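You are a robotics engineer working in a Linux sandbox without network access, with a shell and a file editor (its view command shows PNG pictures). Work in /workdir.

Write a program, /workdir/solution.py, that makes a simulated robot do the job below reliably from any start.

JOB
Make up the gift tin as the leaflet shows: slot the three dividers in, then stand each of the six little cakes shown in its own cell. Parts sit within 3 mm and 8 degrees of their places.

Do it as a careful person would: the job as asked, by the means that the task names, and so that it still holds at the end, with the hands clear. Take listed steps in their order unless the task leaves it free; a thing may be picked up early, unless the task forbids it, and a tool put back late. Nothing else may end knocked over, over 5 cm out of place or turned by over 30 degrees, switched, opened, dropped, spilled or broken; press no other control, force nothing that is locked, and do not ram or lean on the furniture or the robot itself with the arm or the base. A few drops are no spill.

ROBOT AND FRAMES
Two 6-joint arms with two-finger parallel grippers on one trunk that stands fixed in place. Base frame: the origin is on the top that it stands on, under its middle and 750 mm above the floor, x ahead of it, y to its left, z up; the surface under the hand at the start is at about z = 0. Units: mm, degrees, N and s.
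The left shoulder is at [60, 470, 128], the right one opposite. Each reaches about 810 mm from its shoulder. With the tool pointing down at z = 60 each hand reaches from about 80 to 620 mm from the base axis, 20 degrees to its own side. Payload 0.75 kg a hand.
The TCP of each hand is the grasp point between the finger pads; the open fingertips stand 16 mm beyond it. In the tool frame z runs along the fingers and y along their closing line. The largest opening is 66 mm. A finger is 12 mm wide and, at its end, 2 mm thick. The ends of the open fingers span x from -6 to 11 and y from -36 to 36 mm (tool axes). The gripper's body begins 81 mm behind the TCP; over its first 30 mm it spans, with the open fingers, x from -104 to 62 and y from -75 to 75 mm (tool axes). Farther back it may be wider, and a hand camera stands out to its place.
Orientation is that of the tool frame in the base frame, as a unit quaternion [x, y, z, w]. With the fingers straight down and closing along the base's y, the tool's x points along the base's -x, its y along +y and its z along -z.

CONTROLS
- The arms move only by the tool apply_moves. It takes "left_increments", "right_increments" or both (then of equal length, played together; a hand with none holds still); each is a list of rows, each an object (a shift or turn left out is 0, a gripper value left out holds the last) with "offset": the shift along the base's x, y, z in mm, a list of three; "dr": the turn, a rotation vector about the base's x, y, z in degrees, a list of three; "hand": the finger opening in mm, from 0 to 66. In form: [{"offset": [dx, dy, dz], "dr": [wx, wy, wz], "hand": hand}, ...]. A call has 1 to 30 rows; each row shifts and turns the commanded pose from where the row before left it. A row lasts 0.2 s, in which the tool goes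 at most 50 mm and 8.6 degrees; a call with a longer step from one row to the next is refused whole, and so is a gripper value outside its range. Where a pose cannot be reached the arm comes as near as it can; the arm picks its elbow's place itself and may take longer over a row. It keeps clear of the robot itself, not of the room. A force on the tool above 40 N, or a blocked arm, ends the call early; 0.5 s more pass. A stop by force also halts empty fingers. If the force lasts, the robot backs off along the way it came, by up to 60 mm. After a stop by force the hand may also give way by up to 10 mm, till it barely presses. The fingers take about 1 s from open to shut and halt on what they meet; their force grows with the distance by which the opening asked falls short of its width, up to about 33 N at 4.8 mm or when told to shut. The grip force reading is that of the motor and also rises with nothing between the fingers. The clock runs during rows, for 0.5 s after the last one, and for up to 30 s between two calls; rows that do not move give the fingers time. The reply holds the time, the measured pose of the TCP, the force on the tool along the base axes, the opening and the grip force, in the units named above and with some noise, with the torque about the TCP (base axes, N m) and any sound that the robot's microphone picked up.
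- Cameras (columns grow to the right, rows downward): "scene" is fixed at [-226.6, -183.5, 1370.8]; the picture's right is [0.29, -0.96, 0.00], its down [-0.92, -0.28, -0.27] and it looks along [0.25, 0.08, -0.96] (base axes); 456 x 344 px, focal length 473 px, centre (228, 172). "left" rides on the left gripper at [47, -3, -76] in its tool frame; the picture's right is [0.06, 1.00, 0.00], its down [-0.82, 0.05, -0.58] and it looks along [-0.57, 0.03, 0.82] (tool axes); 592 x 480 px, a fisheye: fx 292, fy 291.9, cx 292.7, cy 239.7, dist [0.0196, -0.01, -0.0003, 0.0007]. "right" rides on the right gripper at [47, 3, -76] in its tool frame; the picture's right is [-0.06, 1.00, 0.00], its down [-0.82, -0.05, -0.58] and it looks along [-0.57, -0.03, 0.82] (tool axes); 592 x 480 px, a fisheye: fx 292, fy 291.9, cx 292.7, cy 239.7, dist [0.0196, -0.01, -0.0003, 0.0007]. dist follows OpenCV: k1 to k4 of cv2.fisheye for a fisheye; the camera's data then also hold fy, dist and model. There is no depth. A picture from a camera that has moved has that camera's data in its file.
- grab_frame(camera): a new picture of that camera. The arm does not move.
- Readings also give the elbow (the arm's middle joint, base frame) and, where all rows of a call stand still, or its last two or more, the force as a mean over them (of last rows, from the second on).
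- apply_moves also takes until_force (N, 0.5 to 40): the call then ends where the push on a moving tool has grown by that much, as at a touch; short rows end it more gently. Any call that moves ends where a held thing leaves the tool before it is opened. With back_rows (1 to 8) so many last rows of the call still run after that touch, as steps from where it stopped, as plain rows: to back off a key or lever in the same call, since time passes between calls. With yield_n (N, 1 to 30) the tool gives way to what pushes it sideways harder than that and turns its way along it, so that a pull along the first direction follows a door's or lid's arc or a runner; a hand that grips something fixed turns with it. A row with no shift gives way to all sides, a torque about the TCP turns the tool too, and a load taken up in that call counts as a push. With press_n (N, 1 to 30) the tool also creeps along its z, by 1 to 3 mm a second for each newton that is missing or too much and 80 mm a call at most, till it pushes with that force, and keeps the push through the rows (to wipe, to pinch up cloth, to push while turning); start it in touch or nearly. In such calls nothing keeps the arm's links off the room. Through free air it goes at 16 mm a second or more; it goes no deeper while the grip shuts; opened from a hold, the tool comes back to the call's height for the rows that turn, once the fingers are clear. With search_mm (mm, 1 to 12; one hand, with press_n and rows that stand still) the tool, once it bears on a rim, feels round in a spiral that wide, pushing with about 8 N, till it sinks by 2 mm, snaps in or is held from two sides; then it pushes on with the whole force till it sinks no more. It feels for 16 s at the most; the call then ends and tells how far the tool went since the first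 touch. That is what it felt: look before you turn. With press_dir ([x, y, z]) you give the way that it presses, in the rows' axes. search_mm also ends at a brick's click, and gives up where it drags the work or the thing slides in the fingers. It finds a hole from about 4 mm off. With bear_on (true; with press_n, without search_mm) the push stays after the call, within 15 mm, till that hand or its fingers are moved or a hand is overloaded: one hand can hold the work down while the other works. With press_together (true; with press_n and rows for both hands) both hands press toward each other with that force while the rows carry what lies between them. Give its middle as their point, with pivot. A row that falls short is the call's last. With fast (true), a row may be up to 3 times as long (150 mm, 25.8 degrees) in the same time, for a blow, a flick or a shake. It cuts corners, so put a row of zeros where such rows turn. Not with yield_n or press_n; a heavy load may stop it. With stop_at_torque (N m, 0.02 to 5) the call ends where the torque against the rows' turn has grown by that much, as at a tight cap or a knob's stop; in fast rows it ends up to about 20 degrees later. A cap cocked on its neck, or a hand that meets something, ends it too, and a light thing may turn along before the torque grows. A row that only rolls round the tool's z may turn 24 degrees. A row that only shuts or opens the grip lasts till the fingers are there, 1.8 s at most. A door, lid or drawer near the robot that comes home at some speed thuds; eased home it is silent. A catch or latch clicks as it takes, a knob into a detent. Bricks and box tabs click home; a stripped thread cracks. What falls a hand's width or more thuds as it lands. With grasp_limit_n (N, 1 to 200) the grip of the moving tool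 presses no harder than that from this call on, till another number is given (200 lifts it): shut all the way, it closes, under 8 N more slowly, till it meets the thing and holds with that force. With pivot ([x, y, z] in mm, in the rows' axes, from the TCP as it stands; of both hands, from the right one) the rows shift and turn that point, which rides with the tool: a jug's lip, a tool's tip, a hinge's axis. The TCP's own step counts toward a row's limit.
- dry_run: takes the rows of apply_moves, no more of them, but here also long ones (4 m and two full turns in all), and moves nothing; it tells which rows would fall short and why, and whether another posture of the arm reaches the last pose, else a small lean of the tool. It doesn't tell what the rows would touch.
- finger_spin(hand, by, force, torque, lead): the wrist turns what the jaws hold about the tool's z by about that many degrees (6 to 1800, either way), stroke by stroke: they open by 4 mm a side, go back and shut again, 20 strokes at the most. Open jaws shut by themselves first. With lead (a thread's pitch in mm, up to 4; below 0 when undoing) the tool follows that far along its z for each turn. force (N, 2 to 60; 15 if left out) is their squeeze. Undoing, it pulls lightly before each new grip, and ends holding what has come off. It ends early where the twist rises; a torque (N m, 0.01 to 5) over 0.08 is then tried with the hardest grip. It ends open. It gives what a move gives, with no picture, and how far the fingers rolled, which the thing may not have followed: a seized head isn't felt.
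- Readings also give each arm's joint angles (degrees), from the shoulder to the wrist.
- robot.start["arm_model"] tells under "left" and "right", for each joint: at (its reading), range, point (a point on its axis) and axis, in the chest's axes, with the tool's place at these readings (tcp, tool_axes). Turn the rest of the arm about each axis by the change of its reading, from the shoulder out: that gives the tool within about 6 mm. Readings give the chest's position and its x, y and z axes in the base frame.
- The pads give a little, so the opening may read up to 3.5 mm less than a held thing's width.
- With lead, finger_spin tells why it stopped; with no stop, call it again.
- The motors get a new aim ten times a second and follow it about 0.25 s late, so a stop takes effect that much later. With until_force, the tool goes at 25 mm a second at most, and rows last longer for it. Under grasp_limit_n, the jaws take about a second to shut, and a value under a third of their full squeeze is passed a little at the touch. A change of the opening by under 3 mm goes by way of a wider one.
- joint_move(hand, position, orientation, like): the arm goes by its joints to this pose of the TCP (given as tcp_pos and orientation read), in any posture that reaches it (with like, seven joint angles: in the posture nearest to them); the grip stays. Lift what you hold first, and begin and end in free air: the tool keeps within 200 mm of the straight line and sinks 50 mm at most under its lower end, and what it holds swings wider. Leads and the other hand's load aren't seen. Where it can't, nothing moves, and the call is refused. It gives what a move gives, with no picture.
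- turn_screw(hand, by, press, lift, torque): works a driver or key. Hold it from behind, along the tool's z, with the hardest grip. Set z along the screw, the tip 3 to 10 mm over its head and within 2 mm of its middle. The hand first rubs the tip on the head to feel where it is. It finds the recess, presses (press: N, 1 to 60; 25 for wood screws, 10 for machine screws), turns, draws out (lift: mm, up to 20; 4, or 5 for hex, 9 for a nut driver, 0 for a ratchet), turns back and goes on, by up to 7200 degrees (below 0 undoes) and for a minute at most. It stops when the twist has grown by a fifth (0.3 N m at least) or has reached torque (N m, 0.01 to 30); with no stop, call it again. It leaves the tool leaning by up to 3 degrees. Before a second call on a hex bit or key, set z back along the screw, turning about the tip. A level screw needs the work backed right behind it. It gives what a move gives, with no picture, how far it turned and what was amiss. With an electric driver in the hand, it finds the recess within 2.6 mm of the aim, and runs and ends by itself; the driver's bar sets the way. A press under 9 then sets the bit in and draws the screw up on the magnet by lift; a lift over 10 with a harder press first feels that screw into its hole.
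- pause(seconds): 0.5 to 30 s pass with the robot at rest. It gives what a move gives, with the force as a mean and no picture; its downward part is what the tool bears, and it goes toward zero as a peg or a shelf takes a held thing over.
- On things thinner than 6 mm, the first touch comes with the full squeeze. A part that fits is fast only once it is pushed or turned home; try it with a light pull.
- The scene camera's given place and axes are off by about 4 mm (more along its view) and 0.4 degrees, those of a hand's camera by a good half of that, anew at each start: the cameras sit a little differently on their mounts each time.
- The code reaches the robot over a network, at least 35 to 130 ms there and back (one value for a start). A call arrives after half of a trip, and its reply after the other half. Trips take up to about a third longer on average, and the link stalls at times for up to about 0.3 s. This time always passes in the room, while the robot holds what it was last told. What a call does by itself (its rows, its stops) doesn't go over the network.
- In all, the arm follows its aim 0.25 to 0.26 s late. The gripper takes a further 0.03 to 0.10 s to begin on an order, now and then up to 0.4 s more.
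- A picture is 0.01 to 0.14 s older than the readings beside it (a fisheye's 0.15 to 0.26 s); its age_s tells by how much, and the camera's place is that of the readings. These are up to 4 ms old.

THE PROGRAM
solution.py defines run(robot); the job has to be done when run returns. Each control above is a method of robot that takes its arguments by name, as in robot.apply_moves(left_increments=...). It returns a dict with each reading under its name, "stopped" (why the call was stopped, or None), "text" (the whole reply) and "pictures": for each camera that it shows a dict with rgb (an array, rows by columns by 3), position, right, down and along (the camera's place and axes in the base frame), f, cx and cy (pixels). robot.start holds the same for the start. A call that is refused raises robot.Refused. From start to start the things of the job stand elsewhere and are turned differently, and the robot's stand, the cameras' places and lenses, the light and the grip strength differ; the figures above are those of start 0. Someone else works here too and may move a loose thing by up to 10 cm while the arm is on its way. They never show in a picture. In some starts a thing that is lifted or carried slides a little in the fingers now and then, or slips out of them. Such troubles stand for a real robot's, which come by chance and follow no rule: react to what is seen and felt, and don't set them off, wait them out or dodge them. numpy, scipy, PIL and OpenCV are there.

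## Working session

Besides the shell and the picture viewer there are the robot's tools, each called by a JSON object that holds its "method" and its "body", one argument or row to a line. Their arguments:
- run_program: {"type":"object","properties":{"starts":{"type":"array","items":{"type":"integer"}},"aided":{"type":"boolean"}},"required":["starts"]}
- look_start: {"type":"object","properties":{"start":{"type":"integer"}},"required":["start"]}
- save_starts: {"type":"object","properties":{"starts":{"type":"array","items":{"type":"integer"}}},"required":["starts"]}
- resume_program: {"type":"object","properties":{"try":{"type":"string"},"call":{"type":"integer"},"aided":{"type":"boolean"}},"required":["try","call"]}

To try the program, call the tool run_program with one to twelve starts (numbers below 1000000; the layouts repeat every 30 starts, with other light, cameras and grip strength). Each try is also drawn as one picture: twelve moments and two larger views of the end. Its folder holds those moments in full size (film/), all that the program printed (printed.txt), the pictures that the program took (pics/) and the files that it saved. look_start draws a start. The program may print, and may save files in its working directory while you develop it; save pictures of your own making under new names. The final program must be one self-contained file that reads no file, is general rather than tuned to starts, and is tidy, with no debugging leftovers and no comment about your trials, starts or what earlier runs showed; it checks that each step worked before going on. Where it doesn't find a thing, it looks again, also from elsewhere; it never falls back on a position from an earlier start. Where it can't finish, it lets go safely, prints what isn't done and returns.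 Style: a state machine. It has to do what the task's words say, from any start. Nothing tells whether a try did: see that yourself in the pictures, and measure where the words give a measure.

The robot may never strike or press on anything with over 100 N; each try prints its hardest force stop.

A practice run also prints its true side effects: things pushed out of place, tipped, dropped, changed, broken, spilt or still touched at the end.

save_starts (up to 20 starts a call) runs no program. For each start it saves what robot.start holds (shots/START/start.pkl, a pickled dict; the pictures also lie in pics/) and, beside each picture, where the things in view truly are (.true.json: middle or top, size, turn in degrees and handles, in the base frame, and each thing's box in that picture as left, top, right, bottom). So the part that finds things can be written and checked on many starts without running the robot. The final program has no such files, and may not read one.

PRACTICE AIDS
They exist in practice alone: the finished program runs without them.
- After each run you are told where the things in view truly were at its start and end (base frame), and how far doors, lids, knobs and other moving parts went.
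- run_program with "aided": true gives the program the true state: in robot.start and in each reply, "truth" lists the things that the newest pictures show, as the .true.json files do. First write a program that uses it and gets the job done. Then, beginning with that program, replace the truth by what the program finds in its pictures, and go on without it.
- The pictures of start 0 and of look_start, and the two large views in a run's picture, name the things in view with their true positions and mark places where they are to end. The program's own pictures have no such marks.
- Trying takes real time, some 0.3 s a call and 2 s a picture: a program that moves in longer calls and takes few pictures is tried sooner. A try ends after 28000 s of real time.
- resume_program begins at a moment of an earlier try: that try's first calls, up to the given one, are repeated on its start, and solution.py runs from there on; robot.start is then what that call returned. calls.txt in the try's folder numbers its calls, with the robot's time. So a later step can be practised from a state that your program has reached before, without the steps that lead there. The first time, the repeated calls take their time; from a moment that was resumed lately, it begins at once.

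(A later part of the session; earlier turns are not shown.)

```bash
cd /workdir && ls && ls src dev runs && wc -l src/* && cat src/10_geometry.py src/20_vision.py
```

```text
dev
pics
runs
shots
solution.py
src
start0
tab.py
tab.txt
dev:
an1.py
an2.py
an3.py
an4.py
base0.py
col.py
col2.py
f1.py
f2.py
kin0.py
loc.pkl
mont.py
t1.py
v0.py
z.py

runs:
002_start1
004_start2
005_start2
005_start21
005_start54
006_start21

src:
10_geometry.py
20_vision.py
30_arm.py
40_things.py
dev_head.py
exp1.py
  112 src/10_geometry.py
  200 src/20_vision.py
  276 src/30_arm.py
   61 src/40_things.py
   49 src/dev_head.py
   34 src/exp1.py
  732 total
"""Make up the gift tin: slot the three dividers in, then stand the six cakes in their cells.

The arms' readings are off by millimetres and degrees, so all fine work is done by sight.
Each picture of a hand's camera is matched to the edges of the board and the tin; that tells
where the hand truly is and teaches the arm its own errors. The job itself is a state machine.
Units are mm and degrees throughout.
"""
import itertools
from collections import namedtuple

import cv2
import numpy as np
from scipy import linalg, ndimage
from scipy.spatial.transform import Rotation

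# ---------------------------------------------------------------- geometry

X, Y, Z = np.eye(3)


def turn(vector):
    """Rotation matrix of a rotation vector."""
    return cv2.Rodrigues(np.radians(np.asarray(vector, float)))[0]


def turn_vector(matrix):
    return Rotation.from_matrix(matrix).as_rotvec(degrees=True)


def unit(vectors):
    return vectors / (np.linalg.norm(vectors, axis=-1, keepdims=True) + 1e-12)


def angle_between(a, b):
    return np.degrees(np.arccos(np.clip(unit(a) @ unit(b), -1, 1)))


def heading(vector):
    return np.degrees(np.arctan2(vector[1], vector[0]))


def wrap(angle, period=360):
    return (angle + period / 2) % period - period / 2


def ramp(values, zero_at, one_at):
    return np.clip((values - zero_at) / (one_at - zero_at), 0, 1)


class Pose:
    """A frame: its origin p and its axes, the columns of R."""

    def __init__(self, p=(0, 0, 0), R=np.eye(3)):
        self.p = np.array(p, float)
        self.R = R

    def __matmul__(self, other):
        return Pose(self.p + self.R @ other.p, self.R @ other.R)

    def inverse(self):
        return Pose(-self.p @ self.R, self.R.T)

    def to_world(self, points):
        return np.asarray(points, float) @ self.R.T + self.p

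    def to_local(self, points):
        return (np.asarray(points, float) - self.p) @ self.R

    def shifted(self, shift):
        return Pose(self.p + shift, self.R)

    def nudged(self, step):
        """Shifted by step[:3] and turned about its origin by step[3:6]."""
        return Pose(self.p + step[:3], turn(step[3:6]) @ self.R)

    def slid(self, step):
        """Moved in the level plane by (x, y, yaw)."""
        return Pose(self.p + (step[0], step[1], 0), turn(Z * step[2]) @ self.R)

    def step_from(self, other):
        return np.r_[self.p - other.p, turn_vector(self.R @ other.R.T)]

    @property
    def tilt(self):
        return angle_between(self.R[:, 2], Z)


def pointing_down(place, yaw=0.0, lean=0.0):
    """Tool pose with the fingers down; a positive lean makes its camera look more steeply."""
    return Pose(place, turn(Z * yaw) @ turn(Y * (180 + lean)))


class Box(namedtuple("Box", "pose half")):
    def distance(self, points):
        beyond = np.abs(self.pose.to_local(points)) - self.half
        return np.linalg.norm(np.maximum(beyond, 0), axis=-1) + np.minimum(beyond.max(-1), 0)

    def hides(self, eye, points):
        start = self.pose.to_local(eye)
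        way = self.pose.to_local(points) - start + 1e-9
        crossings = (np.array([-1, 1])[:, None, None] * self.half - start) / way
        enter, leave = crossings.min(0).max(1), crossings.max(0).min(1)
        return (enter < leave) & (enter > 0) & (enter < 0.98)


class Post(namedtuple("Post", "foot radius height")):
    def distance(self, points):
        side = np.linalg.norm(points[..., :2] - self.foot[:2], axis=-1) - self.radius
        above = points[..., 2] - self.height
        return np.hypot(np.maximum(side, 0), np.maximum(above, 0)) + np.minimum(np.maximum(side, above), 0)


# ---------------------------------------------------------------- pictures

BOARD_RGB = np.array([120.0, 155.0, 175.0])  # pictures are balanced so that the board has this colour


def chroma(rgb):
    """Log red/green, log blue/green and brightness."""
    rgb = rgb + 4
    return np.log(rgb[..., 0] / rgb[..., 1]), np.log(rgb[..., 2] / rgb[..., 1]), rgb.max(-1)


def is_board(rgb):
    r, b, v = chroma(rgb)
    return ramp(r, -0.08, -0.15) * ramp(r, -0.45, -0.38) * ramp(b, 0.02, 0.06) * ramp(v, 45, 65)


def is_wood(rgb):
    r, b, v = chroma(rgb)
    return ramp(r, 0.04, 0.1) * ramp(b, -0.15, -0.25) * ramp(b, -0.75, -0.6) * ramp(v, 50, 80)


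def is_tin(rgb):
    r, b, v = chroma(rgb)
    return ramp(r, 0, -0.08) * ramp(b, 0.08, 0.03) * ramp(b, -0.5, -0.4) * ramp(v, 135, 115)


def is_lining(rgb):
    r, b, v = chroma(rgb)
    return (ramp(r, -0.2, -0.13) * ramp(r, 0.12, 0.06) * ramp(b, -0.3, -0.22) * ramp(b, 0.04, -0.02)
            * ramp(v, 55, 80))


def brighter(inside, outside):
    return ramp(outside.sum(-1) / (inside.sum(-1) + 10), 1.15, 1.4)


def board_top_edge(inside, outside):
    return is_board(inside) * is_wood(outside)


def board_foot_edge(inside, outside):
    r, b, _ = chroma(inside)
    return ramp(r, 0.05, -0.05) * ramp(b, -0.25, -0.1) * is_wood(outside)


def tin_outer_edge(inside, outside):
    return is_tin(inside) * is_board(outside) * brighter(inside, outside)


def tin_inner_edge(inside, outside):
    return is_tin(inside) * is_lining(outside) * brighter(inside, outside)


def finger_edge(inside, outside):
    return ramp(inside.max(-1), 130, 100) * brighter(inside, outside)


class View:
    """A colour-balanced picture with its camera."""

    def __init__(self, picture, gain=np.ones(3)):
        self.focal = np.array([picture["f"], picture.get("fy", picture["f"])])
        self.centre = np.array([picture["cx"], picture["cy"]])
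        self.fisheye = picture.get("dist")
        axes = np.array([picture["right"], picture["down"], picture["along"]], float).T
        self.camera = Pose(picture["position"], Rotation.from_matrix(axes).as_matrix())
        rgb = np.asarray(picture["rgb"], np.float32)
        smooth = cv2.blur(rgb, (5, 5))
        r, g, b = cv2.split(smooth)
        board = (b > 1.15 * r) & (g > 1.1 * r) & (b > 0.95 * g) & (b > 75)
        self.gain = BOARD_RGB / np.median(smooth[board], 0) if board.sum() > 1500 else gain
        self.rgb = rgb * self.gain.astype(np.float32)
        self.usable = np.zeros(rgb.shape[:2], np.uint8)
        self.usable[3:-3, 3:-3] = 1

    def distort(self, angle):
        return 1 + np.polyval(np.r_[self.fisheye[::-1], 0], angle ** 2)

    def pixels(self, points):
        """Where points given in the camera's own frame appear."""
        if self.fisheye is None:
            return points[..., :2] / np.maximum(points[..., 2:], 1) * self.focal + self.centre
        radius = np.linalg.norm(points[..., :2], axis=-1, keepdims=True) + 1e-9
        angle = np.arctan2(radius, points[..., 2:])
        return points[..., :2] * (angle * self.distort(angle) / radius) * self.focal + self.centre

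    def project(self, points):
        return self.pixels(self.camera.to_local(points))

    def rays(self, pixels):
        flat = (np.asarray(pixels, float) - self.centre) / self.focal
        depth = np.ones_like(flat[..., :1])
        if self.fisheye is not None:
            angle = seen = np.linalg.norm(flat, axis=-1, keepdims=True)
            for _ in range(4):
                angle = seen / self.distort(angle)
            flat, depth = unit(flat) * np.sin(angle), np.cos(angle)
        return unit(np.concatenate([flat, depth], -1)) @ self.camera.R.T

    def at_height(self, pixels, height):
        rays = self.rays(pixels)
        return self.camera.p + rays * (height - self.camera.p[2]) / np.minimum(rays[..., 2:], -1e-3)

    def sample(self, pixels, image=None):
        image = self.rgb if image is None else image
        grid = np.clip(pixels, -50, 5000).astype(np.float32).reshape(len(pixels), -1, 2)
        return cv2.remap(image, grid, None, cv2.INTER_LINEAR).reshape(pixels.shape[:-1] + image.shape[2:])

    def shows(self, pixels):
        return self.sample(pixels, self.usable) > 0

    def find_edges(self, pixels, normals, reach, test, gap):
        """Offset along each normal to the likeliest edge that passes test, and the trust in it."""
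        steps = np.arange(-reach - gap - 2, reach + gap + 3)
        along = normals[:, None, None, ::-1] * (-1, 1) * np.array([-1.5, 0, 1.5])[:, None]
        lines = pixels[:, None] + normals[:, None] * steps[:, None]
        profile = ndimage.gaussian_filter1d(self.sample(lines[:, :, None] + along).mean(2), 0.7, axis=1)
        at = np.arange(gap + 2, len(steps) - gap - 2)
        inside, outside = profile[:, at - gap], profile[:, at + gap]
        change, gradient = unit(outside - inside), np.gradient(profile, axis=1)
        before, slope, after = ((gradient[:, at + k] * change).sum(2) for k in (-1, 0, 1))
        trust = test(inside, outside) * (slope >= before) * (slope > after) * ramp(slope, 2, 7)
        trust = trust * self.shows(lines[:, at])
        score = trust * np.sqrt(np.abs(slope)) * np.exp(-(steps[at] / reach) ** 2)
        best = np.arange(len(pixels)), score.argmax(1)
        fraction = 0.5 * (before - after)[best] / np.minimum((before - 2 * slope + after)[best], -1e-6)
        return steps[at][best[1]] + np.clip(fraction, -0.5, 0.5), trust[best]


class Edge(namedtuple("Edge", "points along outward test gap weight", defaults=(3, 1.0))):
    """Points on a thing's outline, with the colour test for its two sides."""

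    def where(self, keep):
        return self._replace(points=self.points[keep], along=self.along[keep], outward=self.outward[keep])


def straight_edges(lines, test, spacing, **options):
    """An Edge through all the given (start, end, outward) lines."""
    parts = []
    for start, end, outward in lines:
        way = np.subtract(end, start)
        count = max(2, int(np.linalg.norm(way) / spacing))
        parts.append([np.linspace(start, end, count), np.tile(unit(way), (count, 1)), np.tile(outward, (count, 1))])
    return Edge(*(np.vstack(column) for column in zip(*parts)), test, **options)


Match = namedtuple("Match", "x information pull found")


def match_edges(terms, prior, reaches):
    """Fit parameters x, believed to be zero with covariance prior, to edges in pictures.

    A term is (view, outline, place): place(x) is the thing's pose in the camera's frame and
    outline(eye) lists its edges as seen from eye. The result holds, for each term, how many
    of the points in view were found on their edges, and how many were looked for.
    """
    x = np.zeros(len(prior))
    stiffness = np.linalg.inv(prior)
    for reach in reaches:
        measured = [measure_edges(view, outline, place(x), reach) for view, outline, place in terms]

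        def misses(guess):
            return [((view.pixels(place(guess).to_world(seen[:, :3])) - seen[:, 3:5]) * seen[:, 5:7]).sum(1)
                    for (view, _, place), seen in zip(terms, measured)]

        noise = max(0.5, reach / 6)
        trust = np.concatenate([seen[:, 7] * seen[:, 8] for seen in measured])
        for _ in range(3):
            miss = np.concatenate(misses(x))
            slopes = np.array([np.concatenate(misses(x + 1e-3 * step)) - miss for step in np.eye(len(x))]) / 1e-3
            weighted = slopes * trust / (4 * (noise ** 2 + miss ** 2))
            information = weighted @ slopes.T
            pull = information @ x - weighted @ miss
            x = np.linalg.solve(information + stiffness, pull)
    found = [(((seen[:, 7] > 0.3) & (np.abs(miss) < 1.2)).sum(), len(seen)) for seen, miss in zip(measured, misses(x))]
    return Match(x, information, pull, np.array(found))


def measure_edges(view, outline, pose, reach):
    """One row for each edge point in view: the point, where it was found, the normal, trust and weight."""
    rows = [np.zeros((0, 9))]
    for edge in outline(pose.inverse().p):
        if len(edge.points):
            edge = edge.where(view.shows(view.pixels(pose.to_world(edge.points))))
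        if not len(edge.points):
            continue
        pixels, ahead, out = (view.pixels(pose.to_world(edge.points + 0.1 * step))
                              for step in (0, edge.along, edge.outward))
        normals = unit(ahead - pixels)[:, ::-1] * (-1, 1)
        normals *= np.sign(((out - pixels) * normals).sum(1, keepdims=True))
        offset, trust = view.find_edges(pixels, normals, reach, edge.test, edge.gap)
        rows.append(np.c_[edge.points, pixels + normals * offset[:, None], normals, trust,
                          np.full(len(trust), edge.weight)])
    return np.vstack(rows)


def spread(*sigmas):
    return np.diag(np.square(np.array(sigmas, float)))
```

```bash
cd /workdir && cat src/30_arm.py src/40_things.py src/dev_head.py src/exp1.py
```

```text
# ---------------------------------------------------------------- the arms

OPEN = 66.0
TIP = np.array([3.1, 0.0, 16.0])  # middle between the fingertips, tool frame

# Corners of one finger in the tool frame; y counts from the face of its tip.
FINGER_BLADE = np.array([(8, 0, 16), (8, 2, 16), (-1.8, 0, 16), (-1.8, 2, 16), (20, 27, -42), (20, 6, -42),
                         (-23, 6, -42), (-23, 27, -42)])
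FINGER_ROOT = np.array([(x, y, z) for x, z in ((28, -40), (34, -52), (-23, -42), (-31, -68), (10, -80))
                        for y in (6, 29)])
FINGER_LINES = [((8.7, 3.5, 12.4), (14.82, 16.82, -18.2), (1, 0.5, 1)),
                ((6, -0.1, 16), (0, -0.1, 16), (0, -1, 0)),
                ((-3.46, 0.33, 11.4), (-17.73, 4.32, -27.7), (0, -1, 0))]


class Blocked(Exception):
    """A move met something, or has no clear way."""


def on_finger(points, opening, side):
    return (np.asarray(points, float) + Y * opening / 2) * (1, side, 1)


class Linkage:
    """Kinematics of one arm: waist, shoulder, elbow, forearm roll, wrist bend, wrist roll."""

    def __init__(self, model, chest):
        points = np.array(model["point"], float)
        self.sense = np.sign(model["axis"][0][2])
        self.shoulder = points[1] + chest
        upper_arm = points[3] - points[1]
        self.upper = np.linalg.norm(upper_arm)
        self.fore = np.linalg.norm(points[5] - points[3])
        self.hand = np.linalg.norm(model["tcp"] - points[5])
        outward = turn(Z * self.sense * model["at"][0])[:, 0]
        self.kink = np.degrees(np.arctan2(upper_arm @ outward, upper_arm[2])) - model["at"][1]
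        self.limits = np.delete(np.array(model["range"], float), 2, 0) + (6, -6)
        self.limits[2, 0] = self.kink + 17  # short of a stretched elbow
        self.limits[4, 0] = 14  # short of a straight wrist

    def chain(self, q):
        """Points on the six joints, their axes, and the tool's pose."""
        waist = turn(Z * self.sense * q[0])
        elbow = self.shoulder + waist @ turn(Y * (q[1] + self.kink))[:, 2] * self.upper
        forearm = waist @ turn(Y * (q[1] + q[2])) @ turn(Z * self.sense * q[3])
        wrist = elbow + forearm[:, 2] * self.fore
        tool = forearm @ turn(Y * q[4]) @ turn(Z * self.sense * q[5])
        points = np.array([self.shoulder, self.shoulder, elbow, wrist, wrist, wrist])
        axes = np.array([self.sense * Z, waist[:, 1], waist[:, 1], self.sense * forearm[:, 2], forearm[:, 1],
                         self.sense * tool[:, 2]])
        return points, axes, Pose(wrist + tool[:, 2] * self.hand, tool)

    def tool(self, q):
        return self.chain(q)[2]

    def jacobian(self, q):
        points, axes, tool = self.chain(q)
        return np.c_[np.radians(np.cross(axes, tool.p - points)), axes].T

    def joints(self, pose):
        wrist = pose.p - self.hand * pose.R[:, 2] - self.shoulder
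        span = np.linalg.norm(wrist)

        def corner(near, far):
            return np.degrees(np.arccos(np.clip((near ** 2 + span ** 2 - far ** 2) / (2 * near * span), -1, 1)))

        shoulder = angle_between(wrist, Z) - corner(self.upper, self.fore) - self.kink
        forearm = angle_between(wrist, Z) + corner(self.fore, self.upper)
        rest = (turn(Z * heading(wrist)) @ turn(Y * forearm)).T @ pose.R
        return np.array([self.sense * heading(wrist), shoulder, forearm - shoulder, self.sense * heading(rest[:, 2]),
                         angle_between(rest[:, 2], Z), self.sense * heading((-rest[2, 0], rest[2, 1]))])

    def margin(self, q):
        """Degrees left to the nearest joint limit."""
        return min((q - self.limits[:, 0]).min(), (self.limits[:, 1] - q).min())


class Calibration:
    """Gaussian process over the joint angles for the true tool pose less the one that is read."""

    JOINT_OFFSET = np.array([1.5, 1.2, 1.5, 3.5, 3.5, 5.0]) ** 2
    JOINT_WAVE = 0.35 ** 2
    CONSTANT = np.array([4, 4, 1, 0.15, 0.15, 0.6]) ** 2
    REGIONAL = np.array([1.2, 1.2, 1.0, 0.2, 0.2, 0.2]) ** 2
    LOCAL = np.array([0.35, 0.35, 0.3, 0.08, 0.08, 0.08]) ** 2

    def __init__(self, linkage):
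        self.linkage = linkage
        self.joints, self.jacobians = np.zeros((0, 6)), np.zeros((0, 6, 6))
        self.information, self.pulls = [], []
        self.weights, self.precision = np.zeros(0), np.zeros((0, 0))

    def kernel(self, q, jacobian, others, jacobians):
        apart = (others - q) ** 2
        by_joint = self.JOINT_OFFSET + self.JOINT_WAVE * np.exp(-apart / (2 * 45 ** 2))
        distance = apart @ np.array([1, 1, 0.4, 0.2, 0.2, 0.05])[:, None]
        direct = (self.CONSTANT + self.REGIONAL * np.exp(-distance / (2 * 20 ** 2))
                  + self.LOCAL * np.exp(-np.sqrt(distance) / 2))
        blocks = (jacobian * by_joint[:, None]) @ jacobians.transpose(0, 2, 1) + direct[:, None] * np.eye(6)
        return blocks.transpose(1, 0, 2).reshape(6, -1)

    def error(self, q):
        return self.kernel(q, self.linkage.jacobian(q), self.joints, self.jacobians) @ self.weights

    def doubt(self, q):
        jacobian = self.linkage.jacobian(q)
        shared = self.kernel(q, jacobian, self.joints, self.jacobians)
        return self.kernel(q, jacobian, q[None], jacobian[None]) - shared @ self.precision @ shared.T

    def learn(self, q, information, pull):
        self.joints = np.r_[self.joints, [q]]
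        self.jacobians = np.r_[self.jacobians, [self.linkage.jacobian(q)]]
        self.information.append(information)
        self.pulls.append(pull)
        gram = np.vstack([self.kernel(*seen, self.joints, self.jacobians) for seen in zip(self.joints, self.jacobians)])
        gram += np.diag(np.tile(self.LOCAL / 6, len(self.joints)))
        information = linalg.block_diag(*self.information)
        solved = np.linalg.solve(np.eye(len(gram)) + information @ gram, np.c_[np.concatenate(self.pulls), information])
        self.weights, self.precision = solved[:, 0], solved[:, 1:]


class Lag:
    """Kalman filter for how far each joint rests behind its command: a sag plus or minus friction."""

    def __init__(self):
        self.state = np.c_[np.zeros(6), (0.3, 0.5, 0.45, 0.2, 0.18, 0.33)]
        self.covariance = np.tile(spread(1.0, 0.08), (6, 1, 1))

    def expected(self, direction):
        return self.state[:, 0] + self.state[:, 1] * direction

    def forget(self, degrees):
        self.covariance[:, 0, 0] += degrees ** 2

    def learn(self, moved, lag):
        self.forget(0.02 + 0.015 * np.abs(moved).max())
        for state, covariance, travel, behind in zip(self.state, self.covariance, moved, lag):
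            if abs(travel) > 0.15:
                row = np.array([1, np.sign(travel)])
                gain = covariance @ row / (row @ covariance @ row + 0.12 ** 2)
                state += gain * (behind - row @ state)
                state[1] = np.clip(state[1], 0.05, 1.0)
                covariance -= np.outer(gain, row @ covariance)
            else:
                state[0] = np.clip(state[0], behind - state[1] - 0.2, behind + state[1] + 0.2)


class Arm:
    """One arm with its gripper and camera. Poses are true ones, not readings."""

    def __init__(self, robot, side, readings):
        self.robot, self.side, self.readings = robot, side, readings
        self.linkage = Linkage(robot.start["arm_model"][side], np.array(robot.start["chest position"]))
        self.calibration = Calibration(self.linkage)
        self.lag = Lag()
        self.command = self.reading
        self.mount = self.reading.inverse() @ View(robot.start["pictures"][side]).camera
        self.gain = np.ones(3)

    @property
    def reading(self):
        return Pose(self.readings[self.side + "_tcp_pos"],
                    Rotation.from_quat(self.readings[self.side + "_orientation"]).as_matrix())

    @property
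    def opening(self):
        return self.readings[self.side + "_gripper_width"]

    @property
    def joints(self):
        return self.linkage.joints(self.reading)

    @property
    def pose(self):
        return self.reading.nudged(self.calibration.error(self.joints))

    def pose_at(self, q):
        return self.linkage.tool(q).nudged(self.calibration.error(q))

    def solve(self, pose):
        """Joint readings at which the tool truly has this pose."""
        q = self.linkage.joints(pose)
        for _ in range(2):
            q = self.linkage.joints(pose.nudged(-self.calibration.error(q)))
        return q

    def send(self, rows, **options):
        reply = self.robot.apply_moves(**{self.side + "_increments": rows}, **options)
        self.readings.update(reply)
        return reply["stopped"]

    def follow(self, path, touching=False):
        """Go through joint postures, one a row, commanding each joint ahead by its lag."""
        start = self.joints
        path = np.array(path)
        rows, direction = [], np.zeros(6)
        for k, q in enumerate(path):
            travel = path[min(k + 2, len(path) - 1)] - (path[k - 3] if k > 2 else start)
            direction = np.where(np.abs(travel) > 0.04, np.sign(travel), direction)
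            target = self.linkage.tool(q + self.lag.expected(direction))
            step = target.step_from(self.command)
            parts = int(max(np.linalg.norm(step[:3]) / 48, np.linalg.norm(step[3:]) / 8.4)) + 1
            rows += [{"offset": (step[:3] / parts).tolist(), "dr": (step[3:] / parts).tolist()}] * parts
            self.command = target
        rows.append({"offset": [0, 0, 0]})
        for first in range(0, len(rows), 30):
            stopped = self.send(rows[first:first + 30])
            if stopped:
                self.command = self.reading
                self.lag = Lag()
                raise Blocked(f"the {self.side} arm stopped: {stopped}")
        if not touching:
            moved = self.joints - start
            self.lag.learn(np.where(len(path) > 4, np.ptp(path, axis=0) * direction, moved),
                           self.linkage.joints(self.command) - self.joints)

    def line(self, goal, pace=12.0, touching=False):
        """Straight move at so many mm a row."""
        start = self.pose
        step = goal.step_from(start)
        count = int(max(np.linalg.norm(step[:3]), 3 * np.linalg.norm(step[3:])) / pace) + 1
        path = [self.solve(start.nudged(step * (k + 1) / count)) for k in range(count)]
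        if min(map(self.linkage.margin, path)) < min(-5, self.linkage.margin(self.joints) - 1):
            raise Blocked(f"out of the {self.side} arm's reach")
        self.follow(path, touching)

    def settle(self, goal, tolerance=0.8, weights=(1, 1, 1, 1, 1, 1), tries=6, touching=False):
        """Creep to a pose, each time with the fewest joints that will do, as each sticks and slips."""
        weights = np.array(weights, float)
        for _ in range(tries):
            miss = goal.step_from(self.pose) * weights
            if np.linalg.norm(miss) < tolerance:
                return True
            jacobian = self.linkage.jacobian(self.joints) * weights[:, None]
            options = []
            for used in itertools.product((0, 1), repeat=6):
                if any(used):
                    step = np.linalg.lstsq(jacobian * used, miss, rcond=None)[0]
                    real = np.where(np.abs(step) < 0.15, 0.15 * np.sign(step), step) * used
                    cost = np.sum((jacobian @ real - miss) ** 2) + np.sum((0.07 * jacobian * used) ** 2)
                    options.append((cost, real))
            self.follow([self.joints + min(options, key=lambda option: option[0])[1]], touching)
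        return np.linalg.norm(goal.step_from(self.pose) * weights) < tolerance

    def grip(self, opening, force=200):
        self.send([{"hand": float(np.clip(opening, 0, OPEN))}, {"offset": [0, 0, 0]}], grasp_limit_n=force)

    def photograph(self):
        view = View(self.robot.grab_frame(camera=self.side)["pictures"][self.side], self.gain)
        self.gain = view.gain
        view.camera = self.pose @ self.mount
        return view

    def mask_gripper(self, view):
        rows, columns = np.indices(view.usable.shape)
        view.usable[np.hypot(columns - view.centre[0], rows - view.centre[1]) > 1.02 * view.focal[0]] = 0
        view.usable[-40:] = 0
        for part, side in itertools.product((FINGER_BLADE, FINGER_ROOT), (-1, 1)):
            corners = view.pixels(self.mount.to_local(on_finger(part, max(self.opening, 0), side)))
            outline = cv2.convexHull(corners.round().astype(np.int32))
            cv2.fillConvexPoly(view.usable, outline, 0)
            cv2.polylines(view.usable, [outline], True, 0, 7)

    def find_mount(self, view):
        """Learn from the fingers' outline how the camera sits on the gripper."""
        lines = [(on_finger(start, self.opening, side), on_finger(end, self.opening, side), on_finger(out, 0, side))
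                 for start, end, out in FINGER_LINES for side in (-1, 1)]
        edges = [straight_edges(lines, finger_edge, 1.5)]
        match = match_edges([(view, lambda eye: edges, lambda x: self.mount.nudged(x).inverse())],
                            spread(2, 2, 3, 0.15, 0.15, 0.15), (20, 10, 5, 3))
        good = match.found[0, 0] > 0.6 * match.found[0, 1]
        if good:
            self.mount = self.mount.nudged(match.x)
        return good


# ---------------------------------------------------------------- the things

BOARD_HALF, BOARD_TOP = (130.0, 320.0), 8.0
TIN_RIM_HALF, TIN_FOOT_HALF, TIN_INNER_HALF = (62.1, 91.6), (60.8, 90.3), (58.9, 88.4)
TIN_FLOOR, TIN_RIM = 13.0, 36.0  # heights over the table
CELL = 59.0


def rectangle(half, height, test, spacing, facing=1, **options):
    a, b = half
    lines = [((side * a, 4 - b, height), (side * a, b - 4, height), facing * side * X) for side in (-1, 1)]
    lines += [((4 - a, side * b, height), (a - 4, side * b, height), facing * side * Y) for side in (-1, 1)]
    return straight_edges(lines, test, spacing, **options)


def faces(edge, eye):
    """How squarely the eye sees the wall at each point of a level edge; below 0 it is behind it."""
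    sight = eye - edge.points
    return (sight * edge.outward).sum(1) / np.maximum(sight[:, 2], 1)


BOARD_EDGES = (rectangle(np.subtract(BOARD_HALF, 0.5), BOARD_TOP, board_top_edge, 8),
               rectangle(np.add(BOARD_HALF, 0.4), 0, board_foot_edge, 8))
TIN_EDGES = (rectangle(TIN_RIM_HALF, TIN_RIM - 0.15, tin_outer_edge, 3, gap=2),
             rectangle(TIN_FOOT_HALF, BOARD_TOP, tin_outer_edge, 3),
             rectangle(TIN_INNER_HALF, TIN_RIM, tin_inner_edge, 3, -1, gap=2),
             rectangle(TIN_INNER_HALF, TIN_FLOOR, tin_inner_edge, 3, -1))


def board_outline(eye):
    top, foot = BOARD_EDGES
    return [top.where(faces(top, eye) < 0), foot.where(faces(foot, eye) > 0)]


def tin_outline(eye):
    def off_guides(edge):
        x, y = np.abs(edge.points[:, :2].T)
        return (x > 8) & (np.abs(y - CELL / 2) > 8)

    rim, foot, lip, floor = TIN_EDGES
    return [rim.where(faces(rim, eye) < 0), foot.where(faces(foot, eye) > 0.12),
            lip.where((faces(lip, eye) < -0.03) & off_guides(lip)),
            floor.where((faces(floor, eye) > 0.1) & off_guides(floor))]


class Scene:
    def look(self, arm):
        view = arm.photograph()
        arm.mask_gripper(view)
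        q, tool = arm.joints, arm.pose
        doubt = arm.calibration.doubt(q) + spread(0.4, 0.4, 0.4, 0.15, 0.15, 0.15)
        terms = [(view, board_outline, lambda x: (tool.nudged(x) @ arm.mount).inverse() @ self.board),
                 (view, tin_outline, lambda x: (tool.nudged(x) @ arm.mount).inverse() @ self.tin)]
        match = match_edges(terms, doubt, (45, 30, 15, 6, 3) if doubt[5, 5] > 1 else (10, 5, 3))
        true = tool.nudged(match.x)
        arm.calibration.learn(q, match.information, match.pull + match.information @ (true.step_from(arm.reading) - match.x))
        view.camera = arm.pose @ arm.mount
        trace('look', arm.side, match.x, match.found.ravel(), view=view)
        return view


import pickle as _pickle, time as _time, traceback as _tb
np.set_printoptions(precision=2, suppress=True, linewidth=220)
_DEV = dict(calls=[], views={}, out=None, robot=None, truth={}, hook=None)
def trace(*a, view=None, **k):
    n = _DEV['robot'].n if _DEV['robot'] else 0
    line = '[%d %.0fs] ' % (n, _DEV.get('t', 0)) + ' '.join('%.2f' % x if isinstance(x, (float, np.floating)) else (str(x.p) + str(turn_vector(x.R)) if isinstance(x, Pose) else str(x)) for x in a)
    if _DEV['out']: _DEV['out'].write(line + '\n'); _DEV['out'].flush()
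    if view is not None:
        view.n = n
        _DEV['views'][n] = (view.camera.p, view.camera.R, np.packbits(view.usable), view.gain)
    if _DEV['hook']: _DEV['hook'](n, a, view, k)
class _Rec:
    def __init__(s, robot):
        s._r = robot; s.start = robot.start; s.Refused = robot.Refused; s.n = 0
        _DEV['calls'].append(('start', {}, s._slim(robot.start)))
    def _slim(s, r):
        r = dict(r)
        if r.get('pictures'): r['pictures'] = {c: {k: v for k, v in p.items() if k != 'rgb'} for c, p in r['pictures'].items()}
        return r
    def __getattr__(s, name):
        def f(**k):
            s.n += 1
            try:
                r = getattr(s._r, name)(**k)
            except s.Refused as e:
                _DEV['calls'].append((name, k, str(e))); trace('REFUSED', e); raise
            _DEV['calls'].append((name, k, s._slim(r)))
            _DEV['t'] = r.get('time_s', _DEV.get('t', 0))
            extra = [l for l in r.get('text', '').split('\n') if not l.startswith(('left_', 'right_', 'time_s', 'chest', 'taken')) and 'joints allow' not in l and l.strip()]
            if extra: trace('TEXT', ' | '.join(extra)[:500])
            for t in r.get('truth') or []:
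                if 'size' in t and name == 'grab_frame':
                    key = (t['name'], tuple(t['centre']), t['yaw'], t['tilt'])
                    if key not in _DEV['truth']:
                        _DEV['truth'][key] = 1; trace('   TRUE', *key, t['foot_top_z'])
            return r
        return f
def _dev_run(robot, body):
    _DEV['out'] = open('trace.txt', 'w'); rec = _DEV['robot'] = _Rec(robot)
    for t in robot.start.get('truth') or []:
        if 'size' in t: _DEV['truth'][(t['name'], tuple(t['centre']), t['yaw'], t['tilt'])] = 1
    t0, c0 = _time.time(), _time.process_time()
    try:
        body(rec)
    except Exception:
        trace(_tb.format_exc()); print(_tb.format_exc()[-900:])
    finally:
        trace('real', _time.time() - t0, 'cpu', _time.process_time() - c0)
        _pickle.dump((_DEV['calls'], _DEV['views']), open('calls.pkl', 'wb'))
def body(robot):
    readings=dict(robot.start);L,R=Arm(robot,'left',readings),Arm(robot,'right',readings)
    sc=Scene();t=[t for t in robot.start['truth'] if t['name']=='gift tin'][0]
    sc.board=sc.tin=Pose(t['centre'][:2]+[0]);c=sc.tin.p
    for a,s in((L,1),(R,-1)):
        a.line(pointing_down((250,s*400,200)),40)
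        trace('mount',a.find_mount(a.photograph()),a.mount)
    R.line(pointing_down(c+(0,-150,130),90),40);sc.look(R)
    R.line(pointing_down(c+(0,-60,90),90),40);sc.look(R)
    L.line(pointing_down(c+(-20,165,130)),40);sc.look(L)
    L.grip(24)
    tip=Pose(-TIP)
    g=pointing_down(c+(0,165,20))@tip
    L.line(g.shifted(Z*25));sc.look(L)
    def settle(a,g,**k):
        n=robot.n;ok=a.settle(g,**k);trace('settle',ok,robot.n-n,g.step_from(a.pose))
    settle(L,g.shifted(Z*25));sc.look(L)
    L.line(g,6);trace('after line',g.step_from(L.pose));settle(L,g);sc.look(L);sc.look(R)
    L.grip(0);trace('grip',L.opening,readings['left_grip_force']);sc.look(L);sc.look(R)
    L.line(g.shifted(Z*45),5);sc.look(L);sc.look(R)
    R.line(pointing_down(c+(-110,-170,70),55),40)
    g=pointing_down(c+(0,0,25),-90)@tip
    L.line(g.shifted(Z*45),25);sc.look(L)
    L.line(g.shifted(Z*28),6);settle(L,g.shifted(Z*28),tolerance=.6);sc.look(L);settle(L,g.shifted(Z*26),tolerance=.5,tries=10);sc.look(L);sc.look(R)
    for z in (22,18,12,6,1):
        L.line(g.shifted(Z*z),3,True);trace('after line',g.shifted(Z*z).step_from(L.pose),readings['left_force']);sc.look(L)
    sc.look(R)
    L.grip(20);L.line(g.shifted(Z*45),8);L.grip(66);sc.look(L);sc.look(R)
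    rng=np.random.default_rng(1)
    for i in range(8):
        gg=g.shifted(Z*45+rng.normal(size=3)*3);L.line(gg,4);trace('after line',gg.step_from(L.pose));settle(L,gg,tolerance=.5,tries=10)
    trace(L.lag.state)
    robot.grab_frame(camera='scene')
def run(robot): _dev_run(robot,body)
```

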